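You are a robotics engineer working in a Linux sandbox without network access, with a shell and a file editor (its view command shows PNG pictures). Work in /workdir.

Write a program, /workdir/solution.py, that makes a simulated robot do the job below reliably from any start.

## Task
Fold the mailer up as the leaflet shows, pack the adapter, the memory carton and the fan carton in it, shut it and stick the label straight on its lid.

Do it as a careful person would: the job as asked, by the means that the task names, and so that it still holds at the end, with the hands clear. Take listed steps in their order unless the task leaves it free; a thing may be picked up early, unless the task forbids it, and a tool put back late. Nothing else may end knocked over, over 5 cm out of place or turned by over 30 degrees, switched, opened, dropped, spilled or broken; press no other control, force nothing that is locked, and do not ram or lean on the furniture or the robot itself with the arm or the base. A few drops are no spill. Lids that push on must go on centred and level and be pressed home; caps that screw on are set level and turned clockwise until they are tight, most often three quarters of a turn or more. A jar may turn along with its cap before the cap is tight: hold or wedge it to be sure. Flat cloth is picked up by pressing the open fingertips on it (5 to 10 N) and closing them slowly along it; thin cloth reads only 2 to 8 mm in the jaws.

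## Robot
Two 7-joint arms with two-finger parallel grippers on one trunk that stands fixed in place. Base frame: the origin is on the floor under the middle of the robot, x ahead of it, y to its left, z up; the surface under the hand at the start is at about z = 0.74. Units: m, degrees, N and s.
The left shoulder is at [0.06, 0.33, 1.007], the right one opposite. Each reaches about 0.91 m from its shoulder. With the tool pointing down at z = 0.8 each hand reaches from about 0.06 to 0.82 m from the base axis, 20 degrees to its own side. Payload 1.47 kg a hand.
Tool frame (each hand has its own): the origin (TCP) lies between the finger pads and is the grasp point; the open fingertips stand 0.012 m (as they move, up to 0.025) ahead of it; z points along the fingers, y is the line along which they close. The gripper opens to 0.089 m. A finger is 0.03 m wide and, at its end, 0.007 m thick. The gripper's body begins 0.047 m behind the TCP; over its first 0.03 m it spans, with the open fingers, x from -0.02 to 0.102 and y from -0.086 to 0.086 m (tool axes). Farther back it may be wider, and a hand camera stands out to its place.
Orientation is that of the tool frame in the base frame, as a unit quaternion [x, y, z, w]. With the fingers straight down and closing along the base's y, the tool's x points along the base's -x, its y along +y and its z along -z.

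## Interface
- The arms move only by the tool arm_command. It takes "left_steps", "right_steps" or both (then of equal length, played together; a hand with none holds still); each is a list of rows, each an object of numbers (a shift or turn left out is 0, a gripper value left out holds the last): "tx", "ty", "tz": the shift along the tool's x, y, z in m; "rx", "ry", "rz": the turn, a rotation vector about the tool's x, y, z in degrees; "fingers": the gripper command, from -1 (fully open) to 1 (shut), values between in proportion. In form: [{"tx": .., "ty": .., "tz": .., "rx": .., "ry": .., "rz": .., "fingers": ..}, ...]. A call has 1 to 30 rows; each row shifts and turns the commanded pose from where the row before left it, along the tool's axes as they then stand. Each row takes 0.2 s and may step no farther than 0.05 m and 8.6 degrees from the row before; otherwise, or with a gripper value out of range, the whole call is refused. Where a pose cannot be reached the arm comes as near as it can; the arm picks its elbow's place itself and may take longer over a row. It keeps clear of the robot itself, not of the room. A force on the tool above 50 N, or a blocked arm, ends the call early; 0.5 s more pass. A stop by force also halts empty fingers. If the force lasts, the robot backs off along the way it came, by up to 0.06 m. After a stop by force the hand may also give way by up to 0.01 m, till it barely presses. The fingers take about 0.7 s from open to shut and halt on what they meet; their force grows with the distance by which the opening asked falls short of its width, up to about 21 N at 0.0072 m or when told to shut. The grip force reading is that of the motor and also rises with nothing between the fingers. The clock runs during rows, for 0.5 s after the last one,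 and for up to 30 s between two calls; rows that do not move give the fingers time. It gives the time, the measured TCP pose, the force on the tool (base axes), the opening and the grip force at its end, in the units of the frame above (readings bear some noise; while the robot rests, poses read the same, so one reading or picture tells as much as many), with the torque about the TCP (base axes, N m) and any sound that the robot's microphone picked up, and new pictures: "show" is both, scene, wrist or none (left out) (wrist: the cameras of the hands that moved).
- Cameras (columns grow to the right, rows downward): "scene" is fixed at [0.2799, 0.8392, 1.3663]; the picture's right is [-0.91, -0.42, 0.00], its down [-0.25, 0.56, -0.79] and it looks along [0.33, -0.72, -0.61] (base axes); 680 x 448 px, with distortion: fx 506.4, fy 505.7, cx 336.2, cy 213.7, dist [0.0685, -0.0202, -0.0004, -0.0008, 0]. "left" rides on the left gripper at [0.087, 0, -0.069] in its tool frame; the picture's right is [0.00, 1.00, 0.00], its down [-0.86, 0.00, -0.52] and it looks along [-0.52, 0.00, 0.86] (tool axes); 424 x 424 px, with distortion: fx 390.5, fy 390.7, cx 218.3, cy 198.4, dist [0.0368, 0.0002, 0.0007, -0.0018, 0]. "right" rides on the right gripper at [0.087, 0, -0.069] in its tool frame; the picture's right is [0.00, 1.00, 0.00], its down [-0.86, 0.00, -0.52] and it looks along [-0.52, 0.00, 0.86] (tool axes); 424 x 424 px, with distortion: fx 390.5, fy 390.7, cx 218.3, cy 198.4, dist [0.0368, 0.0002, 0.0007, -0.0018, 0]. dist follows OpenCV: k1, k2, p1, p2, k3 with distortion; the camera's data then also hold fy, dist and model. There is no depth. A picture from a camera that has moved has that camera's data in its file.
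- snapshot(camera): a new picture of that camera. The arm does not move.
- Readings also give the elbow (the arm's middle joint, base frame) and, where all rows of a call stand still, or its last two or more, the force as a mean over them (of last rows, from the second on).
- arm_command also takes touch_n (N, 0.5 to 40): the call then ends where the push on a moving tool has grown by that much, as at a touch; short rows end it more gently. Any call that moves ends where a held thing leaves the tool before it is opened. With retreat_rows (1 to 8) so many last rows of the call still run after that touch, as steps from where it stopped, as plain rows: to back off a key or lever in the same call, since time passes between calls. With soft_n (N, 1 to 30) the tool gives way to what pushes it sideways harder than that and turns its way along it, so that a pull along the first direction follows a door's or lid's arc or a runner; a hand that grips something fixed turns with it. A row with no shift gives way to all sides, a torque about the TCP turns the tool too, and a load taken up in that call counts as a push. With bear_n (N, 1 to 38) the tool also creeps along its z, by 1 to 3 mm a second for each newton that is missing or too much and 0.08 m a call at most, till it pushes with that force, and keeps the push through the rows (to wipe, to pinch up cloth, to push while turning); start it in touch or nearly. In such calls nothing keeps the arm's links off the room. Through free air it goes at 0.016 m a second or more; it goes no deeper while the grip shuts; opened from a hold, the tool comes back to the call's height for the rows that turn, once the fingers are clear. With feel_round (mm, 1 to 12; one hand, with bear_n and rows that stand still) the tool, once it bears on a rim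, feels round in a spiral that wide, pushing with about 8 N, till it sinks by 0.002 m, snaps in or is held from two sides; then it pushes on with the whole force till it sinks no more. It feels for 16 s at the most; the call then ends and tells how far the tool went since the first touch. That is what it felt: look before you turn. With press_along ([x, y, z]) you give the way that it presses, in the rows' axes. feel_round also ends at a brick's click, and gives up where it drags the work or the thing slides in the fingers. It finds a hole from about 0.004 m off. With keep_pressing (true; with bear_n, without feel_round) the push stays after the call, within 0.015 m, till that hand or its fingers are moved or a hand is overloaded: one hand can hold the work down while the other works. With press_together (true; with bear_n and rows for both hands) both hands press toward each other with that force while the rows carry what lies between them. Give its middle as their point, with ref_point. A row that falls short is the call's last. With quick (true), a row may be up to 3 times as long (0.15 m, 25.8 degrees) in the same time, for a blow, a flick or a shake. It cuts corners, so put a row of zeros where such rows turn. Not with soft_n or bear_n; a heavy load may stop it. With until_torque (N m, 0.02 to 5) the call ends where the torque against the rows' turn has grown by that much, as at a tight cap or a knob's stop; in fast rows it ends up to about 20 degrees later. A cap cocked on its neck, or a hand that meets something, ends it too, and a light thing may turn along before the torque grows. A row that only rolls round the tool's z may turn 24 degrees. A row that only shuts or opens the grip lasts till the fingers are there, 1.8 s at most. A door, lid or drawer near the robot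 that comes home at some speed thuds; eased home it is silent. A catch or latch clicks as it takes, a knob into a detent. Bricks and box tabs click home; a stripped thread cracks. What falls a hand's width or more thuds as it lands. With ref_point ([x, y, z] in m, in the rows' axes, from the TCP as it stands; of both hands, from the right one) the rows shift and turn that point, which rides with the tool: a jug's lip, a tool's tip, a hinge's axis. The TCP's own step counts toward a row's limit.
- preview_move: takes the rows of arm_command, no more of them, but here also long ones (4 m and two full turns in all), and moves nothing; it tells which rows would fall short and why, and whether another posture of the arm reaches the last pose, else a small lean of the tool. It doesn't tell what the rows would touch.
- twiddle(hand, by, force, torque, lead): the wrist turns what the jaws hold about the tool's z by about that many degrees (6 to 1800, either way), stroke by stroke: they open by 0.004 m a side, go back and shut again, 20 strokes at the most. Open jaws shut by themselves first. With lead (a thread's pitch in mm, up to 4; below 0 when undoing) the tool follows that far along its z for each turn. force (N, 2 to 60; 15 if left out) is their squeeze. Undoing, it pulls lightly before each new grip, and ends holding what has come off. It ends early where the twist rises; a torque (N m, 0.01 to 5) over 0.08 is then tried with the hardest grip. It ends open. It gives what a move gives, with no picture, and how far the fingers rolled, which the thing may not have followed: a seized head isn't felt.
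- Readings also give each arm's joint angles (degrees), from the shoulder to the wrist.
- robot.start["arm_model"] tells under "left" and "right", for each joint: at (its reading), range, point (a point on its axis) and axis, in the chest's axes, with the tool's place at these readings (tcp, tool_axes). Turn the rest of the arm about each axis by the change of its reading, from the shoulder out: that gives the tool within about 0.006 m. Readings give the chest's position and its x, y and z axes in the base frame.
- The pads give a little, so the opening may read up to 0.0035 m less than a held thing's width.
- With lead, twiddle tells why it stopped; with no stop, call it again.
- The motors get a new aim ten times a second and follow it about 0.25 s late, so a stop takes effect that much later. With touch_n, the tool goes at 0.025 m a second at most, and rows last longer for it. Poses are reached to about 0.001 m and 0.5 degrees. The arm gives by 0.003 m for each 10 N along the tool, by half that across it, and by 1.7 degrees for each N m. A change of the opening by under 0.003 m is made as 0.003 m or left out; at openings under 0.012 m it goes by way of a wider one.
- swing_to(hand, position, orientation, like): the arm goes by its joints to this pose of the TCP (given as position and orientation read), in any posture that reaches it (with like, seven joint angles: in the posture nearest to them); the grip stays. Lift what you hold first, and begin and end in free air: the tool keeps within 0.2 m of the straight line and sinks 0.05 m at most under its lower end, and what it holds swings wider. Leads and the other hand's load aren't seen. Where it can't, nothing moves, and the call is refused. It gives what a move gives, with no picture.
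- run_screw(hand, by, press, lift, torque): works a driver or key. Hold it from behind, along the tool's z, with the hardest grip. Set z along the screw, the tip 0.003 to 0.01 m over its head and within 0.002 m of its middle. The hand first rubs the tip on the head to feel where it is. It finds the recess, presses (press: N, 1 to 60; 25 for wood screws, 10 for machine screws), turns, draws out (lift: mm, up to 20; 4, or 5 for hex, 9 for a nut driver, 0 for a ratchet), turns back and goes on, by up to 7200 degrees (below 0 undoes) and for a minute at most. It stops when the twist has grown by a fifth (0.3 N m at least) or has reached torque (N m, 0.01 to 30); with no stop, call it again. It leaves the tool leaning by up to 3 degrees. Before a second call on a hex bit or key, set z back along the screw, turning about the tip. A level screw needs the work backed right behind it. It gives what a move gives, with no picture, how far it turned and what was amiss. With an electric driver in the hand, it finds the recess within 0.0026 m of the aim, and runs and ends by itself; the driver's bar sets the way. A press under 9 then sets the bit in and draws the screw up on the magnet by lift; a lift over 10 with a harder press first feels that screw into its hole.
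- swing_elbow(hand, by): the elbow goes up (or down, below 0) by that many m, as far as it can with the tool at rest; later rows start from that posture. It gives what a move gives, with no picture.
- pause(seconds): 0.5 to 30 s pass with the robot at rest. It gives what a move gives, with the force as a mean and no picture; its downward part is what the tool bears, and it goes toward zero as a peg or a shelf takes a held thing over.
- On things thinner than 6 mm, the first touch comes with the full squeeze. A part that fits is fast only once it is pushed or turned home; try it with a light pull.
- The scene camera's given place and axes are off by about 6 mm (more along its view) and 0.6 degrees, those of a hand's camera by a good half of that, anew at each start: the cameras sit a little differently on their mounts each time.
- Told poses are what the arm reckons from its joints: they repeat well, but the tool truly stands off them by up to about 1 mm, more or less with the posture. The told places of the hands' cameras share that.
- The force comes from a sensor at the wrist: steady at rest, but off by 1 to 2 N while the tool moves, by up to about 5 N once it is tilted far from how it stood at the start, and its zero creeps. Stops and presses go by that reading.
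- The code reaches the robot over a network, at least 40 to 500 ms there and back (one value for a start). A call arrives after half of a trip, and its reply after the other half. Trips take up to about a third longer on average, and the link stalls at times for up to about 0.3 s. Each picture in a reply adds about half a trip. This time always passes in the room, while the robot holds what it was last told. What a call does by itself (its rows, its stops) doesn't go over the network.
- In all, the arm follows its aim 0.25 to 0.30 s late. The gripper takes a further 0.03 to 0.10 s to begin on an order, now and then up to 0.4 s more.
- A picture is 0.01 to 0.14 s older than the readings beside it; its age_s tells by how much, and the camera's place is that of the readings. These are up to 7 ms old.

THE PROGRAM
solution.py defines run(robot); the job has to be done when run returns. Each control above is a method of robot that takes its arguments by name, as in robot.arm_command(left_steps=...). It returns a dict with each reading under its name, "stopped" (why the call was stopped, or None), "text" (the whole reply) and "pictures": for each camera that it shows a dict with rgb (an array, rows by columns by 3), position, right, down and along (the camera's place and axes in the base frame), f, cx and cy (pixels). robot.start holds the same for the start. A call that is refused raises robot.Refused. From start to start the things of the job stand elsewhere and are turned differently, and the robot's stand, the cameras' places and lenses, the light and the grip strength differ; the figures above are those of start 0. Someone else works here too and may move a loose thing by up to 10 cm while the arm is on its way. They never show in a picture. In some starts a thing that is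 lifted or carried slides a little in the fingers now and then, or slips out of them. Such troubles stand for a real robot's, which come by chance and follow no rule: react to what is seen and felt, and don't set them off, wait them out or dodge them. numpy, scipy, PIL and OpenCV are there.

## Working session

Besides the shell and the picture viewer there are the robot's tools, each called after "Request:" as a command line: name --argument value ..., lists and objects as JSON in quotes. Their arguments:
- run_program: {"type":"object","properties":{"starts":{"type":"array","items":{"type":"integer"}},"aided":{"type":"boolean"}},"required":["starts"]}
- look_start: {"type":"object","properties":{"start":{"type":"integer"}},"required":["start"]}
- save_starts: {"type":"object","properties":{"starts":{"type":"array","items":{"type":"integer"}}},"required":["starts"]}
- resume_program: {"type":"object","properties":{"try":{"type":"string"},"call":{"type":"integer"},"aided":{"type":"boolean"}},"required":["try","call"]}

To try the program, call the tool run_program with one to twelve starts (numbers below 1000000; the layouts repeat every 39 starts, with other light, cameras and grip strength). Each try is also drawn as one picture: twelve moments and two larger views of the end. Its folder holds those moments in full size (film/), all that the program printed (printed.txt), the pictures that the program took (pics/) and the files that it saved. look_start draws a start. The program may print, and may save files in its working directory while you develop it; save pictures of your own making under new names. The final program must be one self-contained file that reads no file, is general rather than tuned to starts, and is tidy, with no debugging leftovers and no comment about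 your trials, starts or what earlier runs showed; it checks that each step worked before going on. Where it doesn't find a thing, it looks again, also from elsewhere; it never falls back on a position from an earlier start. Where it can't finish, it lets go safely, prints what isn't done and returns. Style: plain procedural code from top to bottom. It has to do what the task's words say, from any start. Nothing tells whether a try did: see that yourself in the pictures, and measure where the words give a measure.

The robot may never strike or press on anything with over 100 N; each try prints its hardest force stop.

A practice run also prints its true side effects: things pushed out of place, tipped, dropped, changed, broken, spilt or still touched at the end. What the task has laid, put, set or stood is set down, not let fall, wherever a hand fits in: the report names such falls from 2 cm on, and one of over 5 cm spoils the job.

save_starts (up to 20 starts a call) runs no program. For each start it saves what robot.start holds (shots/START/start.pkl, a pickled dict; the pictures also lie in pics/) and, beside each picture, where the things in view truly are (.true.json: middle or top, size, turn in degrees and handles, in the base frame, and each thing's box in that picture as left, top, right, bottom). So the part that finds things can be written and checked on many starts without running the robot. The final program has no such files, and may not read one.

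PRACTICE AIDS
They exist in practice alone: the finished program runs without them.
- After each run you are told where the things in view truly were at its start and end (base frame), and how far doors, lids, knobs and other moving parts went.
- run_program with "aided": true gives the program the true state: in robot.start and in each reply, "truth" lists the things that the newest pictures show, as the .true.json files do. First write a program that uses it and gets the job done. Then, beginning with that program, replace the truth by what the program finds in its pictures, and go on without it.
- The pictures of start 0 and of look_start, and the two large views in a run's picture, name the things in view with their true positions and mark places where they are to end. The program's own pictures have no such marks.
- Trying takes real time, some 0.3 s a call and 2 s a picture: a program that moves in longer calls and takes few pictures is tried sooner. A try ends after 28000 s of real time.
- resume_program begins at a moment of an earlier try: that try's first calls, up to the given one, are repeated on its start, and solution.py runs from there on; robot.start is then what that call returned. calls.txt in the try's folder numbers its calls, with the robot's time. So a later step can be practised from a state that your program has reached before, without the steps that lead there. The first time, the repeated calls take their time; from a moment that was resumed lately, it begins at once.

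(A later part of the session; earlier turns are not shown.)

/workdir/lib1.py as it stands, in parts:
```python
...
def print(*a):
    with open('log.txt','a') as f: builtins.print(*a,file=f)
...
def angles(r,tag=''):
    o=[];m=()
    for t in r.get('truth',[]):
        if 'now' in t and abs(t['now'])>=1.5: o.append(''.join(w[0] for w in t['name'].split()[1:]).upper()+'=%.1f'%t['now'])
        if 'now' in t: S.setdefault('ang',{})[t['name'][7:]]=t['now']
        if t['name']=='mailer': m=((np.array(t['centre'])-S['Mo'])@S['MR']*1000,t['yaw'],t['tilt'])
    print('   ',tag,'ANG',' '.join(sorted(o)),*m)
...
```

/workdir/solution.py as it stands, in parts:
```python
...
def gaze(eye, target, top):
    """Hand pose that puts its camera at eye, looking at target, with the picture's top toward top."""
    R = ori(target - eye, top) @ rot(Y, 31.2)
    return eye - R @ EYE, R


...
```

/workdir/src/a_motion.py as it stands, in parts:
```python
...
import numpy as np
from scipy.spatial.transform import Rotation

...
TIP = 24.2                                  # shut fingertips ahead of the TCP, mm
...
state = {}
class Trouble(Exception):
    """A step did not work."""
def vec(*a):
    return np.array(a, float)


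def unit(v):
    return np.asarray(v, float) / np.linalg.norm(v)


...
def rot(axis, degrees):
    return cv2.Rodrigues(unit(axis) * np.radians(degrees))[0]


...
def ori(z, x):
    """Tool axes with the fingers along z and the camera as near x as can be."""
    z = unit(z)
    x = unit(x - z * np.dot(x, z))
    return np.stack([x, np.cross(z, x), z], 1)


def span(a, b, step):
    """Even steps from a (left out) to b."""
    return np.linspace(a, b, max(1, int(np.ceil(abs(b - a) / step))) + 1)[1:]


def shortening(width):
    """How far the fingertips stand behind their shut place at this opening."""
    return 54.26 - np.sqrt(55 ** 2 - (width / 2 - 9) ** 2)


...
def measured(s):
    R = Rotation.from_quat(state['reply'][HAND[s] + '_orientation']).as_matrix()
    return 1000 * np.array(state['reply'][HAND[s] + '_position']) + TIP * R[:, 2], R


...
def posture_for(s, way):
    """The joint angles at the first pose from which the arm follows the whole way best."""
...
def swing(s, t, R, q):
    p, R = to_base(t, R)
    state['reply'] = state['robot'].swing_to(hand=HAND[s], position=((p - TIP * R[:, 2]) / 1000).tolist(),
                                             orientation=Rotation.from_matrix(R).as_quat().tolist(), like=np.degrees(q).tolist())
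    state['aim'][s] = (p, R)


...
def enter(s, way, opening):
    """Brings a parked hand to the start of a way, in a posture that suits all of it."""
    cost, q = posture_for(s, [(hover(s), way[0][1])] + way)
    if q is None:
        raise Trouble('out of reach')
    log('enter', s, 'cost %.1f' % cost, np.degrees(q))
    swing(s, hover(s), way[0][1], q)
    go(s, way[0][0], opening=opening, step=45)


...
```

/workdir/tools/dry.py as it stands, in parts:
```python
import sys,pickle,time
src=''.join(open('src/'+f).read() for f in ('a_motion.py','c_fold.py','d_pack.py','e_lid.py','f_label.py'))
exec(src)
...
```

```bash
cd /workdir && cat > tools/vis.py <<'E'
import sys,glob,pickle,time
def load(*fs):
    exec(''.join(open('/workdir/src/'+f).read() for f in fs),globals())
def log(*a): print(*a)
def trace(*a): pass
def surveys():
    for f in sorted(glob.glob('/workdir/runs/*/d.pkl'),key=lambda f:int(f.split('start')[1].split('/')[0])):
        yield (int(f.split('start')[1].split('/')[0]),*pickle.load(open(f,'rb')))
def grid(ims,cols,name='a'):
    import numpy as np,cv2
    while len(ims)%cols: ims.append(ims[0]*0)
    cv2.imwrite(f'/workdir/v/{name}.png',np.vstack([np.hstack(ims[i:i+cols]) for i in range(0,len(ims),cols)]))
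E
python3 - <<'E'
exec(open('tools/vis.py').read());load('a_motion.py')
ims=[]
for n,D,T in surveys():
    tag,s,p,t=[d for d in D if d[0]=='cal'][n%4]
    f=cv2.GaussianBlur(p['rgb'].astype(np.float32),(0,0),.7)+4
    c=np.log(f[...,0]/f[...,2])
    v=cv2.applyColorMap(np.clip((c+.2)*220,0,255).astype(np.uint8),cv2.COLORMAP_JET)
    im=cv2.resize(np.hstack([p['rgb'][...,::-1],v]),(390,195),interpolation=cv2.INTER_AREA);cv2.putText(im,str(n),(5,20),0,.6,(0,255,255),2);ims.append(im)
    o=[]
    for tag,s,p,t in D:
        if tag in('cal','inner'):
            f=p['rgb'].astype(np.float32)+4;c=np.log(f[...,0]/f[...,2])[:270];th=(np.percentile(c,3)+np.percentile(c,97))/2
            o.append('%d/%d'%(100*np.median(c[c<th]),100*np.median(c[c>th])))
    print(n,*o)
grid(ims,4)
E
```

```text
39 6/52 6/51 5/51 6/50 5/50 4/49
40 15/61 16/61 15/60 11/54 9/54 13/54
41 10/55 14/56 7/55 9/54 8/54 12/52
42 15/61 25/61 17/61 13/58 13/58 20/57
43 6/51 5/50 4/50 10/55 8/54 9/53
44 0/45 1/45 -1/45 9/52 8/52 7/51
45 14/59 21/58 14/58 10/54 8/54 18/53
46 13/59 24/60 15/59 14/58 13/58 22/57
47 0/45 0/44 -2/44 2/45 0/45 0/44
48 11/56 11/56 10/56 4/48 3/49 4/48
49 7/51 8/53 6/52 6/51 6/51 5/50
50 17/63 24/63 17/62 27/70 25/70 32/70
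51 4/48 8/48 2/47 5/48 4/49 12/48
55 8/51 17/53 7/52 2/49 8/49 11/48
56 -3/41 -2/41 -4/41 -3/38 -4/40 -1/40
67 13/57 18/57 12/57 17/62 16/62 25/60
```

View /workdir/v/a.png

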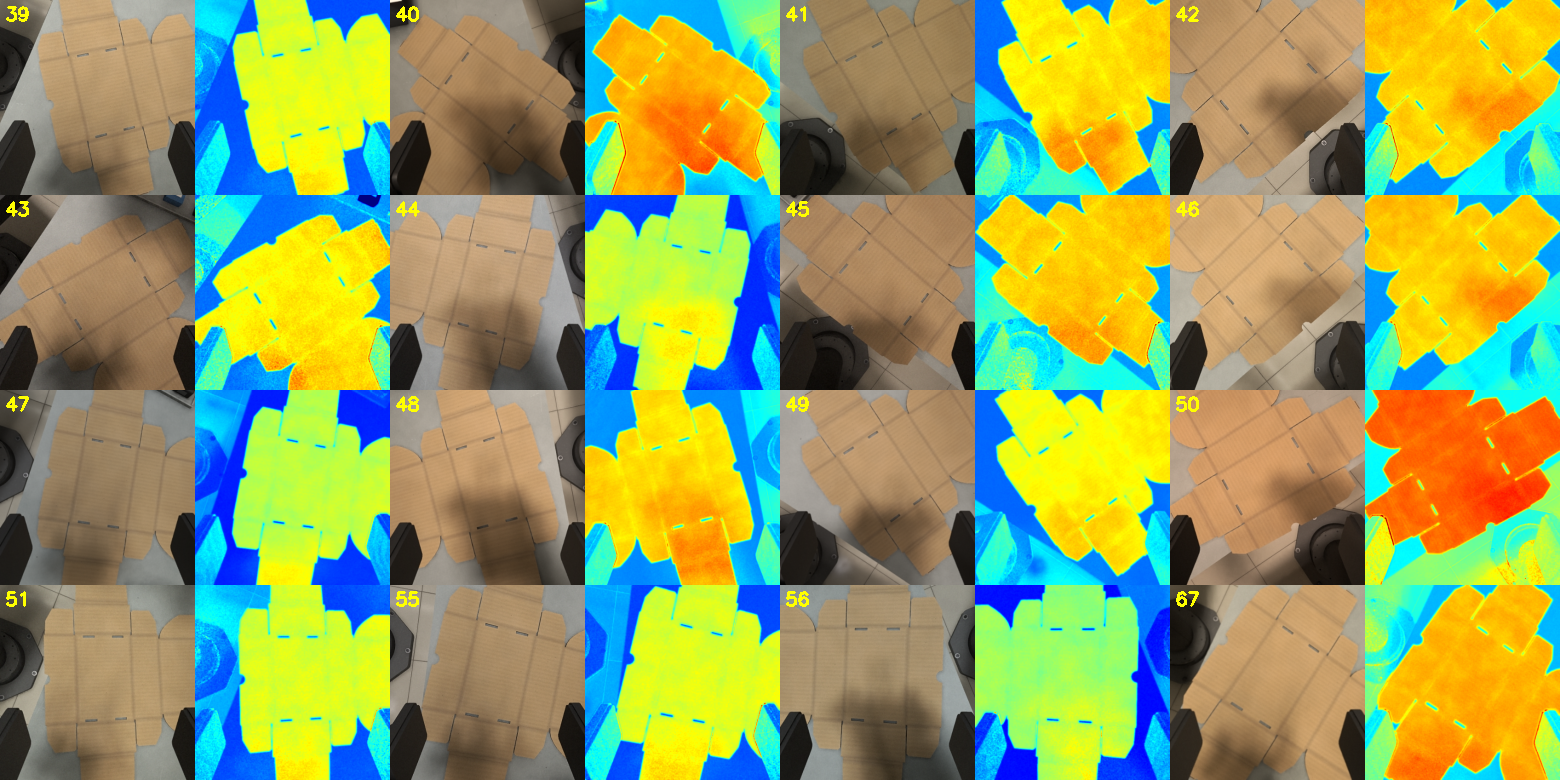

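```bash
cd /workdir && sed -i 's/^from scipy.spatial.transform import Rotation/from scipy.ndimage import map_coordinates\nfrom scipy.optimize import minimize\nfrom scipy.spatial.transform import Rotation/' src/a_motion.py && cat > src/b_vision.py <<'E'


EYE = vec(87, 0, -69 - TIP)
BENCH = (vec(0, 0, 740), np.eye(3))


def rectangle(x0, x1, y0, y1):
    return [(x0, y0), (x1, y0), (x1, y1), (x0, y1)]


# The blank, panel by panel: the panel it hangs on, the way it extends from its crease, its outline.
PANELS = {
    'base': (None, Y, rectangle(-93.2, 93.2, -59, 59)),
    'front': ('base', -Y, rectangle(-90, 90, -121.5, -59)),
    'back': ('base', Y, rectangle(-90, 90, 59, 121.8)),
    'lid': ('back', Y, rectangle(-82, 82, 121.8, 236.5)),
    'flap': ('lid', Y, [(78, 236.5), (78, 277), (72, 289), (60, 295), (-60, 295), (-72, 289), (-78, 277), (-78, 236.5)]),
}
PANELS.update({(name, s): (parent if parent in PANELS else (parent, s), s * X, [(s * x, y) for x, y in outline])
               for s in HAND for name, parent, outline in (
    ('front ear', 'front', [(90, -62), (146, -62), (146, -104), (121, -118), (90, -118)]),
    ('back ear', 'back', [(90, 62), (146, 62), (146, 104), (121, 118), (90, 118)]),
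    ('wing', 'lid', [(82, 125), (103, 130), (120, 141), (131, 156), (136.5, 174), (136.5, 212), (82, 230)]),
    ('outer', 'base', rectangle(93.2, 156.3, -60.5, 60.5)),
    ('top', 'outer', rectangle(156.3, 163.1, -58, 58)),
    ('inner', 'top', rectangle(163.1, 226.8, -57, 57)))})


def pose_at(x, y, yaw, z=740):
    return vec(x, y, z), rot(Z, yaw)


def yaw_of(R):
    return np.degrees(np.arctan2(R[1, 0], R[0, 0]))


def placed(pose, points):
    return pose[0] + points @ pose[1].T


def along_outline(outline, step):
    corners = np.array(outline, float)
    return np.array([a + (b - a) * k for a, b in zip(corners, np.roll(corners, -1, 0))
                     for k in span(0, 1, step / np.linalg.norm(b - a))])


def at_heights(points, *heights):
    return np.vstack([np.c_[points, np.full(len(points), z)] for z in heights])


RIMS = {name: at_heights(along_outline(outline, 7), 0, 3) for name, (_, _, outline) in PANELS.items()}


def folded(angles):
    """Points round the edges of each panel when the creases stand at these angles."""
    poses = {None: (np.zeros(3), np.eye(3))}
    for name, (parent, outward, _) in PANELS.items():
        crease = (RIMS[name] @ outward).min() * outward + 1.5 * Z
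        Q = rot(np.cross(outward, Z), angles.get(name, 0))
        poses[name] = placed(poses[parent], crease - Q @ crease), poses[parent][1] @ Q
    return [placed(poses[name], RIMS[name]) for name in PANELS]


def project(pic, points, mount=None):
    """Columns and rows at which points of the base frame show in a picture."""
    mount = state['mount'][pic['hand']] if mount is None else mount
    seen = ((points - pic['eye']) @ pic['axes'] - mount[:3]) @ cv2.Rodrigues(np.radians(mount[3:]))[0]
    depth = np.maximum(seen[..., 2], 10)
    x, y = np.clip(seen[..., 0] / depth, -3, 3), np.clip(seen[..., 1] / depth, -3, 3)
    k1, k2, p1, p2, _ = pic['dist']
    r = np.minimum(x * x + y * y, 1)
    gain = 1 + k1 * r + k2 * r * r + 2 * p1 * y + 2 * p2 * x
    return np.stack([pic['f'] * (x * gain + p2 * r) + pic['cx'], pic['fy'] * (y * gain + p1 * r) + pic['cy']], -1)


def sample(image, pixels, order=1):
    return map_coordinates(image, [pixels[..., 1], pixels[..., 0]], order=order)


def silhouette(pic, parts):
    mask = np.zeros(pic['rgb'].shape[:2], np.uint8)
    for points in parts:
        cv2.fillConvexPoly(mask, cv2.convexHull(np.int32(16 * project(pic, points))), 1, shift=4)
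    return mask


def hand_parts(pose, opening):
    """Corner points of the fingers, the gripper's body and its camera."""
    gap, end = opening / 2, -shortening(opening)
    parts = [at_heights(rectangle(-28, 28, -62, 62), -72, -200), at_heights(rectangle(-55, 105, -25, 25), -92, -146)]
    for side in (1, -1):
        parts.append(at_heights(rectangle(-17, 17, side * gap, side * (gap + 14)), end + 1, end - 41))
        parts.append(np.vstack([parts[-1][4:], at_heights(rectangle(-20, 20, side * gap, side * (gap + 50)), end - 61)]))
    return [placed(pose, part) for part in parts]


def develop(s, pic, hidden):
    """Adds to a picture its colour channels and the mask of the pixels that the robot leaves clear."""
    logs = np.log(cv2.GaussianBlur(np.float32(pic['rgb']), (0, 0), 0.7) + 4)
    pic.update(hand=s, eye=1000 * np.array(pic['position']), axes=np.stack([pic['right'], pic['down'], pic['along']], 1),
               light=logs.mean(2), warm=logs[..., 0] - logs[..., 2], red=logs[..., 0] - logs[..., 1])
    pic['clear'] = np.float32(1 - cv2.dilate(silhouette(pic, hidden), np.ones((25, 25))))
    return pic


def card_mask(pic):
    mask = np.uint8(pic['warm'] > state['grey'][pic['hand']] + 0.29)
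    return cv2.medianBlur(cv2.morphologyEx(cv2.medianBlur(mask, 3), cv2.MORPH_CLOSE, np.ones((3, 3))), 3)


def signed_distance(mask):
    inside, outside = (cv2.distanceTransform(m, cv2.DIST_L2, 5) for m in (mask, 1 - mask))
    return np.where(mask, 0.5 - np.minimum(inside, 99), np.minimum(outside, 99) - 0.5)


def search_mailer(pics, angles, guess, reach, turn, step):
    """The pose near a guess at which the mailer best covers the brown in the pictures."""
    points = np.vstack(folded(angles))[::9]
    offsets = np.array([(x, y, 0) for x in span(-reach[0] - step, reach[0], step) for y in span(-reach[1] - step, reach[1], step)])
    evidence = [cv2.GaussianBlur(pic['clear'] * (cv2.dilate(card_mask(pic), np.ones((9, 9))) - 0.8), (0, 0), 3) for pic in pics]
    best = (-np.inf, guess)
    for yaw in yaw_of(guess[1]) + span(-turn - step / 2.5, turn, step / 2.5):
        moved = placed((guess[0], rot(Z, yaw)), points) + offsets[:, None]
        scores = sum(sample(image, project(pic, moved), 0).sum(1) for pic, image in zip(pics, evidence))
        if scores.max() > best[0]:
            best = scores.max(), (guess[0] + offsets[scores.argmax()], rot(Z, yaw))
    return best[1]


def fit_mailer(pics, angles, pose, free=(), calibrate=False):
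    """Fits the mailer's outline to the pictures. Returns its pose, its angles and the share of the outline that matches."""
    fields = [signed_distance(card_mask(pic)) for pic in pics]
    first = np.r_[pose[0][:2], yaw_of(pose[1]), 0, [angles[name] for name in free], np.zeros(12 * calibrate)]
    spread = np.r_[200, 200, 60, 0.1, [25] * len(free), [2, 2, 3, 0.25, 0.25, 0.25] * 2 * calibrate]

    def parts(v):
        return [placed(pose_at(*v[:3]), rim) for rim in folded({**angles, **dict(zip(free, v[4:]))})]

    def mounts(v):
        return {-1: v[-12:-6], 1: v[-6:]} if calibrate else state['mount']

    def misses(v, chosen):
        points = np.vstack(parts(v))
        return np.concatenate([sample(field, project(pic, points[k], mounts(v)[pic['hand']])) + v[3]
                               for pic, field, k in zip(pics, fields, chosen)])

    v = first.copy()
    for tolerance in (20, 20, 12, 8, 5, 3, 2, 2, 1.5, 1.5):
        state['mount'], shape, chosen = mounts(v), parts(v), []
        for pic in pics:
            pixels = project(pic, np.vstack(shape))
            outline = signed_distance(cv2.morphologyEx(silhouette(pic, shape), cv2.MORPH_CLOSE, np.ones((5, 5))))
            chosen.append((sample(outline, pixels) > -1.2) & (sample(pic['clear'], pixels) > 0.99)
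                          & (pixels.min(1) > 4) & (pixels.max(1) < len(outline) - 5))
        miss = misses(v, chosen)
        if len(miss) < 30:
            return pose, angles, 0
        J = np.stack([(misses(v + d, chosen) - misses(v - d, chosen)) / (2 * d.sum()) for d in np.diag(np.minimum(spread / 2, 0.6))], 1)
        weighted = J.T * 0.25 / (1 + (miss / tolerance) ** 2)
        v = v - np.linalg.solve(weighted @ J + np.diag(spread ** -2.0), weighted @ miss + (v - first) / spread ** 2)
    return pose_at(*v[:3]), {**angles, **dict(zip(free, v[4:]))}, np.mean(abs(miss) < 3)


def find_edge(pics):
    """The pose of the bench's near edge, where its cool grey gives way to the floor; the y axis points inward."""
    depths, across = np.arange(200.0, 600, 3), np.arange(-600.0, 600, 15)
    grid = np.array([[(a, d, 0) for a in across] for d in depths])
    best = (-np.inf, None)
    maps = [(pic, np.clip(cv2.blur(pic['warm'], (5, 5)) - state['grey'][pic['hand']], 0, 0.2),
             pic['clear'] * (1 - cv2.dilate(card_mask(pic), np.ones((9, 9))))) for pic in pics]
    for yaw in np.arange(-125.0, -55):
        pose, scores = pose_at(0, 0, yaw), 0
        for pic, warm, usable in maps:
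            near, far = (project(pic, placed(pose, grid + by * Y)) for by in (-6, 6))
            scores += ((sample(warm, near, 0) - sample(warm, far, 0)) * sample(usable, near, 0) * sample(usable, far, 0)).sum(1)
        if scores.max() > best[0]:
            best = scores.max(), (placed(pose, depths[scores.argmax()] * Y), pose[1])
    return best[1], best[0]


def gaze(eye, target, top):
    """Hand pose that puts its camera at eye, looking at target, with the picture's top toward top."""
    R = ori(target - eye, top) @ rot(Y, 31.2)
    return eye - R @ EYE, R


def reach(s, t, R):
    q = posture_for(s, [(t, R)])[1]
    if q is None:
        raise Trouble('out of reach')
    swing(s, t, R, q)
E
cat >> tools/vis.py <<'E'
def dev(D):
    state['mount']={s:np.zeros(6) for s in HAND};P=[]
    for tag,s,p,t in D:
        Rc=np.stack([-p['down'],p['right'],p['along']],1);R=Rc@rot(Y,31.2);pose=(1000*p['position']-R@EYE,R)
        p=develop(s,p,hand_parts(pose,88.8)[2:]);p['tag']=tag;P.append(p)
    state['grey']={s:np.percentile(np.concatenate([p['warm'][p['clear']>0] for p in P if p['hand']==s and p['tag'] in('outer','inner')]),20) for s in HAND}
    return P
def draw(p,parts,col=(0,255,0),im=None):
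    im=p['rgb'][...,::-1].copy() if im is None else im
    for q in parts: cv2.polylines(im,[cv2.convexHull(np.int32(16*project(p,q)))],True,col,1,cv2.LINE_AA,4)
    return im
E
cat > tools/t1.py <<'E'
exec(open('tools/vis.py').read());load('a_motion.py','b_vision.py')
np.set_printoptions(precision=1,suppress=True,linewidth=200)
ims=[];out={}
for n,D,T in surveys():
    P=dev(D);O=[p for p in P if p['tag'] in('outer','inner')];C=[p for p in P if p['tag'] in('outer','inner','cal')]
    t=time.time();g=search_mailer(O,{},pose_at(520,0,-90),(220,440),64,20);t1=time.time()
    g1,_,q1=fit_mailer(O,{},g);g2,_,q2=fit_mailer(C,{},g1,calibrate=True);t2=time.time()
    e,sc=find_edge(C);t3=time.time()
    m=T['mailer'];err=lambda g:np.r_[g[0][:2]-1000*np.array(m['centre'][:2]),yaw_of(g[1])-m['yaw']]
    print(n,err(g).round(),err(g1),err(g2),'%.2f %.2f'%(q1,q2),'edge %.0f %.0f s%.0f'%(e[0]@e[1][:,1],yaw_of(e[1])+90,sc),'grey %.2f'%state['grey'][-1],state['mount'][1])
    out[n]=(dict(state['mount']),g2,e)
    p=C[3+n%2];im=draw(p,[placed(g2,r) for r in folded({})]);draw(p,[placed(e,np.array([[-400,0,0],[400,0,0]]))],(0,0,255),im);im[p['clear']==0]//=2
    ims.append(im)
print(t1-t,t2-t1,t3-t2)
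pickle.dump(out,open('tools/cal.pkl','wb'));grid(ims[:6],3)
E
python3 tools/t1.py | tr -s ' '
```

```text
39 [ 2. 6. -1.] [ 0.6 -1.4 0.3] [ 0.5 -0.1 -0.1] 0.95 0.92 edge 353 7 s9 grey 0.06 [-2.4 -0.8 -2.8 -0.4 0.1 -0.1]
40 [-7. 0. -3.] [-0.5 -1.2 -0.6] [-0.1 -0.5 -0.1] 0.71 0.91 edge 359 -9 s7 grey 0.15 [-0.1 -1.1 -6.3 0.3 0.1 -0.1]
41 [ 0. -7. -1.] [ 0.2 2.3 -0.1] [-0.7 0.9 0.1] 0.84 0.92 edge 389 -10 s7 grey 0.09 [ 0.3 2. 0.4 0.1 0.1 -0.3]
42 [ -1. -11. 0.] [-0.3 -2.2 -0.4] [-0.1 -0.7 -0.4] 0.93 0.93 edge 428 -6 s6 grey 0.15 [ 0.4 1.2 -5.4 0.1 -0.1 -0.2]
43 [0. 8. 1.] [-0.9 0.7 -0.3] [-1.4 0.1 0.1] 0.89 0.93 edge 302 11 s13 grey 0.06 [-2.6 0.3 -0. 0.3 -0.3 -0. ]
44 [ -9. -11. 4.] [-0.3 -0.5 0.1] [ 0.6 -0.1 0.2] 0.97 0.92 edge 383 0 s8 grey -0.00 [-1.3 -3.6 1.3 -0.2 0.1 -0.3]
45 [-1. 7. -2.] [-2.4 -2.7 -0.2] [-0.8 -1. -0.3] 0.89 0.91 edge 362 10 s5 grey 0.13 [-0.9 2.1 -0.9 0.4 0.2 -0. ]
46 [-4. 8. -1.] [ 2.1 2.1 -1.3] [-0.5 0.4 -0.4] 0.80 0.92 edge 470 0 s6 grey 0.13 [-2.4 -0.7 -6.6 0.1 0.2 -0. ]
47 [ 6. 7. -3.] [ 0.7 0.5 -0.8] [ 0.7 0.1 -0.6] 0.92 0.92 edge 419 11 s11 grey -0.02 [-1.3 1.2 1.1 0. 0.2 0.2]
48 [ 1. -2. 0.] [-2.7 -1.6 0.5] [-0.4 -0.7 0.1] 0.79 0.92 edge 410 1 s14 grey 0.11 [-1.1 0.8 1.8 -0.5 0.2 -0.1]
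49 [-6. -2. 1.] [-3.9 0.1 -0. ] [ 0.2 -0.2 0.4] 0.86 0.93 edge 398 -5 s10 grey 0.07 [ 2.9 -3.8 0.2 0.1 -0.2 -0.2]
50 [ 0. 9. -2.] [-0.7 1.9 0.4] [-0.1 -0.1 0.3] 0.82 0.90 edge 395 -1 s8 grey 0.16 [-1.7 1.5 2.4 0. 0.5 0.1]
51 [-9. -7. 4.] [-1.5 1.5 0.5] [-0.1 -0.1 0.1] 0.92 0.90 edge 404 14 s7 grey 0.04 [-0.9 1. 4.4 -0.1 0.1 0. ]
55 [ 8. -1. 1.] [ 5.6 -2.9 -0.2] [-0.2 -0.5 -0.2] 0.80 0.94 edge 473 -11 s11 grey 0.07 [-0.2 3.7 -3.5 -0.2 -0.3 -0.1]
56 [3. 8. 0.] [ 0.4 1.3 -0. ] [-0.1 -0.5 -0.1] 0.94 0.93 edge 437 30 s11 grey -0.03 [-3.4 -2.1 -0.3 0.2 0.5 -0.3]
67 [ 6. -10. 1.] [ 1.5 -3.2 -0.2] [-0.6 -0.9 -0.2] 0.77 0.89 edge 326 -16 s7 grey 0.13 [ 0.5 1.4 0.3 -0.1 -0.4 -0.1]
0.6977958679199219 0.8135738372802734 0.8013203144073486
```

View /workdir/v/a.png

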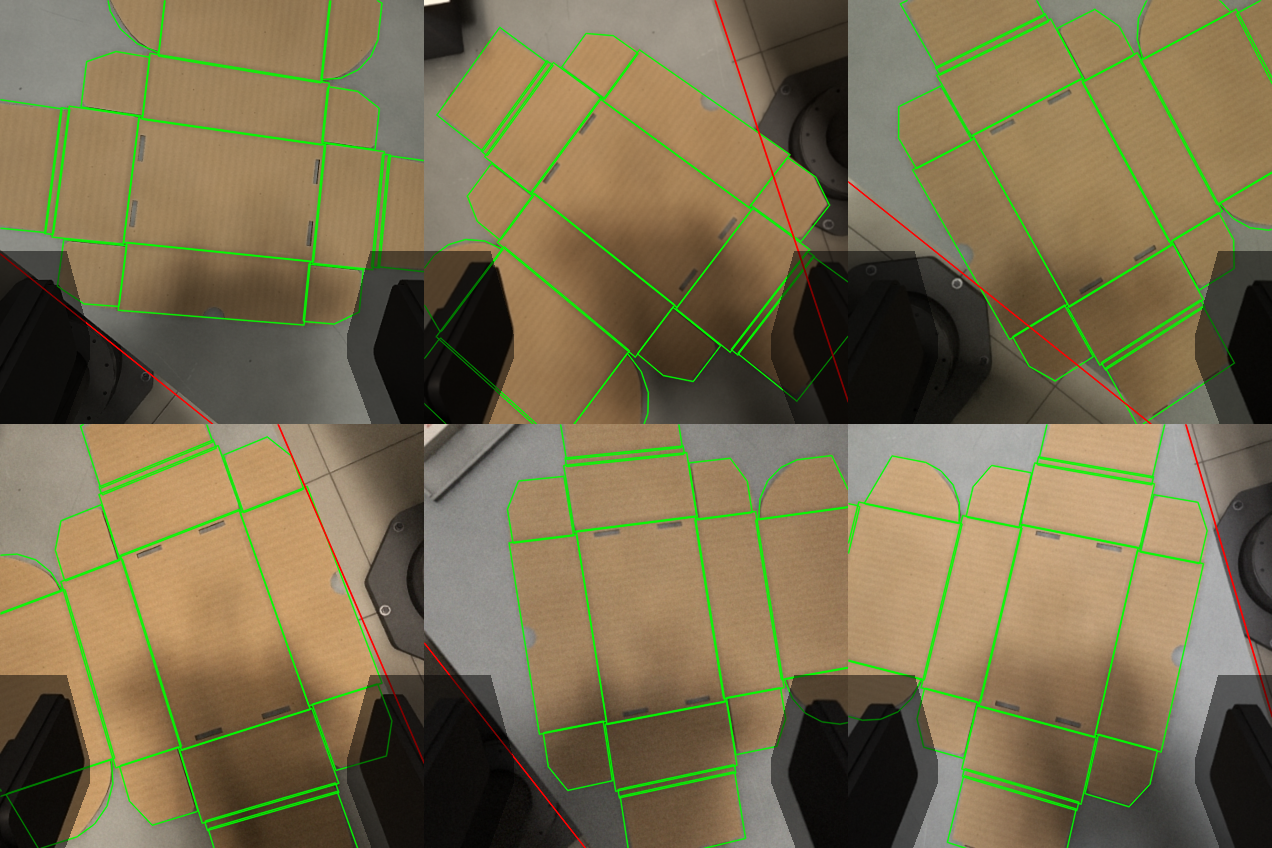

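```bash
cd /workdir && sed -i 's/(82, 125), (103, 130), (120, 141), (131, 156), (136.5, 174)/(82, 125), (102, 131), (118, 143), (130, 158), (136.5, 178)/; s/np.arange(-125.0, -55)/np.arange(-135.0, -45)/' src/b_vision.py && cat > tools/t2.py <<'E'
exec(open('tools/vis.py').read());load('a_motion.py','b_vision.py')
cal=pickle.load(open('tools/cal.pkl','rb'));acc={};rel=[]
G=np.array([[(x,y,0) for x in np.arange(-70,70,.4)] for y in np.arange(70,-70,-.4)])
for n,D,T in surveys():
    P=dev(D);state['mount']=cal[n][0]
    for p in P:
        if p['tag'] in T:
            m=T[p['tag']];pose=pose_at(1000*m['centre'][0],1000*m['centre'][1],m['yaw'],1000*m['foot_top_z'][1])
            uv=project(p,placed(pose,G));acc.setdefault(p['tag'],[]).append(np.stack([sample(p[c],uv) for c in('light','warm','red')],-1)-[np.median(p[c]) for c in('light','warm','red')])
rows=[]
for k,a in acc.items():
    a=np.mean(a,0);rows.append(np.clip(128+a[...,0]*90,0,255))
    print(k,'x:',*['%d:%s'%(x,(a[175-(22 if x<1 else 0),175+int(x/.4)]*100).round().astype(int)) for x in (0,22,36,48,58)])
    g=np.diff(a[150:200,:,0].mean(0));h=np.diff(a[:,135:215,0].mean(1))
    pk=lambda g:[round((i+.5-175)*.4*1,1)*1 for i in range(2,len(g)-2) if abs(g[i])>.018 and abs(g[i])==abs(g[max(0,i-5):i+6]).max()]
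    print('   ',pk(g),pk(h))
cv2.imwrite('v/a.png',np.hstack(rows))
E
python3 tools/t2.py | tr -s ' '
```

```text
adapter x: 0:[25 2 1] 22:[-67 1 2] 36:[-77 0 2] 48:[-29 0 0] 58:[ 7 -3 -1]
 [-48.2, -43.8, -29.8, -8.2, -5.4, 0.2, 21.0, 43.0, 49.4] [-36.6, -30.6, -21.4, -16.6, 16.2, 21.4, 47.4, 51.0, 54.2, 62.2, 67.8]
memory carton x: 0:[53 3 2] 22:[58 1 1] 36:[-13 -68 -34] 48:[-15 0 0] 58:[ 8 -3 -1]
 [-47.4, -28.6, -14.2, -10.2, -7.4, 0.6, 3.8, 13.8, 28.2, 50.6] [-62.6, -58.2, -50.2, -22.2, -19.0, -12.6, -6.6, -1.8, 1.4, 6.2, 12.2, 21.8, 47.4, 53.8]
fan carton x: 0:[35 7 4] 22:[43 6 4] 36:[2 1 0] 48:[-15 1 0] 58:[ 8 -3 -1]
 [-50.6, -47.4, -27.4, 26.6, 49.8] [-68.6, -60.6, -55.4, -27.4, -3.0, 1.8, 27.0]
label x: 0:[58 1 2] 22:[48 2 3] 36:[47 2 3] 48:[55 3 3] 58:[-79 -7 -2]
 [-58.6, -51.4, -44.6, 51.4, 59.0] [-45.8, -39.4, -33.4, -28.2, -20.2, -13.0, -10.2, -6.6, -3.4, 0.2, 3.0, 6.6, 9.8, 19.0, 38.6, 47.0][ WARN:0@2.075] global loadsave.cpp:1063 imwrite_ Unsupported depth image for selected encoder is fallbacked to CV_8U.
```

View /workdir/v/a.png

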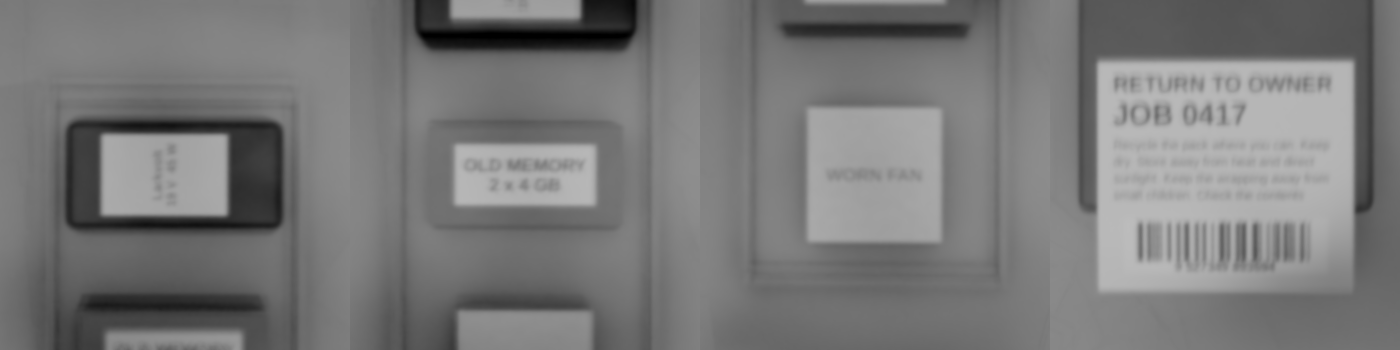

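```bash
cd /workdir && python3 - <<'E'
s=open('src/b_vision.py').read()
new='''# How the things look from above: rectangles, each with the channel that steps at its border and by how much.
LOOKS = {
    'adapter': [('light', 0.6, rectangle(-29.8, 21, -16.4, 16.4)), ('light', -0.35, rectangle(-43.5, 43.5, -21.5, 21.5))],
    'memory carton': [('warm', 0.4, rectangle(-28.4, 28.4, -12.4, 12.4)), ('warm', -0.3, rectangle(-39, 39, -20, 20))],
    'fan carton': [('light', 0.2, rectangle(-27, 27, -27, 27)), ('red', 0.05, rectangle(-20, 20, -3, 3))],
    'label': [('light', 0.4, rectangle(-51, 51, -46, 46)), ('light', -0.4, rectangle(-59, 59, 46, 96))],
    'stuck label': [('warm', -0.3, rectangle(-51, 51, -46, 46))],
}


def probes(outline, gap):
    """Points just inside and just outside each side of a rectangle."""
    corners = np.c_[outline, np.zeros(4)]
    sides = np.roll(corners, -1, 0) - corners
    points = corners[:, None] + sides[:, None] * np.linspace(0.1, 0.9, 7)[:, None]
    inward = np.array([np.cross(Z, unit(side)) for side in sides])[:, None]
    return np.stack([points + gap * inward, points - gap * inward])


def search_thing(name, pic, near, reach):
    """The best match for a thing within reach of a point at the height of its top, and how good it is."""
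    cell, border = 2.5, 50
    count = int(reach / cell)
    steps = np.arange(-count - border, count + border + 1) * cell
    pixels = project(pic, near + np.stack(np.meshgrid(steps, steps, 0, indexing='ij'), -1)[:, :, 0])
    maps = {channel: np.where(sample(pic['clear'], pixels) > 0.99, sample(pic[channel], pixels), np.nan) for channel, _, _ in LOOKS[name]}
    best = (-np.inf, None)
    for yaw in range(0, 360, 6):
        R, matches = rot(Z, yaw), []
        for channel, step, outline in LOOKS[name]:
            for side in np.rint(probes(outline, 3) @ R.T / cell + border).astype(int).swapaxes(0, 1):
                inside, outside = (sum(maps[channel][i:i + 2 * count + 1, j:j + 2 * count + 1] for i, j, _ in half) for half in side)
                matches.append(np.clip(np.nan_to_num(inside - outside) / (7 * step), -1, 1))
        scores = np.mean(matches, 0)
        i, j = np.unravel_index(scores.argmax(), scores.shape)
        if scores[i, j] > best[0]:
            best = scores[i, j], (near + cell * vec(i - count, j - count, 0), R)
    return best


def fit_thing(name, pics, pose):
    """Refines a thing's pose, with two pictures its height too. Returns how good the match is and the pose."""
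    def matches(v, look, gap):
        channel, step, outline = look
        points = placed(pose_at(*v, *([] if len(pics) > 1 else [pose[0][2]])), probes(outline, gap))
        return np.array([-np.diff(sample(pic[channel], project(pic, points)).mean(2), axis=0) for pic in pics]) / step

    v = np.r_[pose[0][:2], yaw_of(pose[1]), pose[0][2]][:3 + (len(pics) > 1)]
    for gaps in ((2, 4), (0.7, 1.5)):
        v = minimize(lambda u: -sum(np.arcsinh(2 * matches(u, LOOKS[name][0], gap)).sum() for gap in gaps), v, method='Nelder-Mead',
                     options={'initial_simplex': v + 2 * np.eye(len(v) + 1, len(v), -1), 'xatol': 0.05, 'fatol': 0.01}).x
    return np.clip([matches(v, look, 3) for look in LOOKS[name]], -1, 1).mean(), pose_at(*np.r_[v, pose[0][2]][:4])


def gaze('''
s=s.replace('def gaze(',new,1);open('src/b_vision.py','w').write(s)
E
cat > tools/t3.py <<'E'
exec(open('tools/vis.py').read());load('a_motion.py','b_vision.py')
np.set_printoptions(precision=1,suppress=True,linewidth=200)
cal=pickle.load(open('tools/cal.pkl','rb'));E={}
for n,D,T in surveys():
    P=dev(D);state['mount']=cal[n][0];t=time.time()
    for name in list(LOOKS)[:4]:
        m=T[name];c=vec(1000*m['centre'][0],1000*m['centre'][1],1000*m['foot_top_z'][1]-(name=='label'));s=1 if name=='label' else -1
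        r=[search_thing(name,p,vec(620,p['eye'][1],c[2]),330) for p in P if p['tag'] in('outer','inner') and p['hand']==s]
        ok=[x[0] for x in r if np.linalg.norm(x[1][0]-c)<12];bad=[x[0] for x in r if np.linalg.norm(x[1][0]-c)>=12]
        p=[p for p in P if p['tag']==name][0];sc,g=search_thing(name,p,c+[20,20,0],130)
        q1,g1=fit_thing(name,[p],g);q2,g2=fit_thing(name,[p]+[k for k in P if k['tag']=='tray' and s<0],(g[0]-5*Z*(s<0),g[1]))
        per={'adapter':360,'label':360}.get(name,180);err=lambda g:np.r_[g[0]-c,(yaw_of(g[1])-m['yaw']+per/2)%per-per/2]
        E.setdefault(name,[]).append(np.r_[max(ok+[0])*100,max(bad+[0])*100,sc*100,q1*100,q2*100,err(g1),err(g2)])
        if max(ok+[0])<max(bad+[0])+.15: print(n,name,ok,bad)
print(time.time()-t)
for k,e in E.items(): print(k,'\n',np.min(e,0),'\n',np.max(e,0))
E
python3 tools/t3.py | tr -s ' '
```

```text
42 adapter [] [np.float32(0.714436), np.float32(0.49726078)]
43 adapter [] [np.float32(0.48541933), np.float32(0.41177928)]
43 fan carton [] [np.float32(0.96935487), np.float32(0.5968368)]
47 label [np.float32(0.66121715)] [np.float32(0.5697144)]
48 label [np.float32(0.73821086)] [np.float32(0.5914006)]
51 fan carton [] [np.float32(0.83311534), np.float32(0.54308754)]
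55 adapter [] [np.float32(0.6653891), np.float32(0.5964477)]
56 adapter [] [np.float32(0.46624115), np.float32(0.47982746)]
56 memory carton [] [np.float32(0.36535764), np.float32(0.27332687)]
56 fan carton [] [np.float32(0.67219245), np.float32(0.54643023)]
2.281391143798828
adapter 
 [ 0. 0. 96.9 92.7 82.3 -0.9 -1.6 0. -0.7 -1.2 -1.4 -0.7 -0.6] 
 [100. 71.4 100. 100. 100. 1.1 1. 0. 0.2 0.9 1.1 3.8 0.3]
memory carton 
 [ 0. 0. 100. 100. 100. -0.9 -2.2 0. -0.6 -2.3 -2.3 0.4 -0.6] 
 [100. 54.4 100. 100. 100. 1.7 1.9 0. 0.4 0.9 1.6 7.5 0.3]
fan carton 
 [ 0. 0. 100. 100. 100. -1.4 -1.8 0. -0.6 -1.3 -1.6 -1.3 -0.6] 
 [100. 96.9 100. 100. 100. 0.9 1.9 0. 0.4 0.8 1.7 1.3 0.4]
label 
 [64.2 0. 94.8 94.9 94.9 -1.9 -1. 0. -0.3 -1.9 -1. 0. -0.3] 
 [ 98.6 62.9 100. 100. 100. 2. 2.1 0. 0.6 2. 2.1 0. 0.6]
```

```bash
cd /workdir && sed -i "s/\[('warm', 0.4, rectangle(-28.4/[('light', 0.4, rectangle(-28.4/" src/b_vision.py && cat > tools/t4.py <<'E'
exec(open('tools/vis.py').read());load('a_motion.py','b_vision.py')
cal=pickle.load(open('tools/cal.pkl','rb'));ims=[]
for n,D,T in surveys():
    if n not in (42,43,51,56,47,48): continue
    P=dev(D);state['mount']=cal[n][0];s=1 if n in(47,48) else -1
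    p=[p for p in P if p['tag']==('outer' if s<0 else 'inner') and p['hand']==s][0];im=None
    for name,col in zip(list(LOOKS)[:3] if s<0 else ['label'],((0,255,0),(255,255,0),(0,0,255))):
        sc,g=search_thing(name,p,vec(620,p['eye'][1],1000*T[name]['foot_top_z'][1]),330)
        im=draw(p,[placed(g,at_heights(l[2],0)) for l in LOOKS[name]],col,im)
    ims.append(im)
grid(ims,3)
E
python3 tools/t4.py
```

```text
(no output)
```

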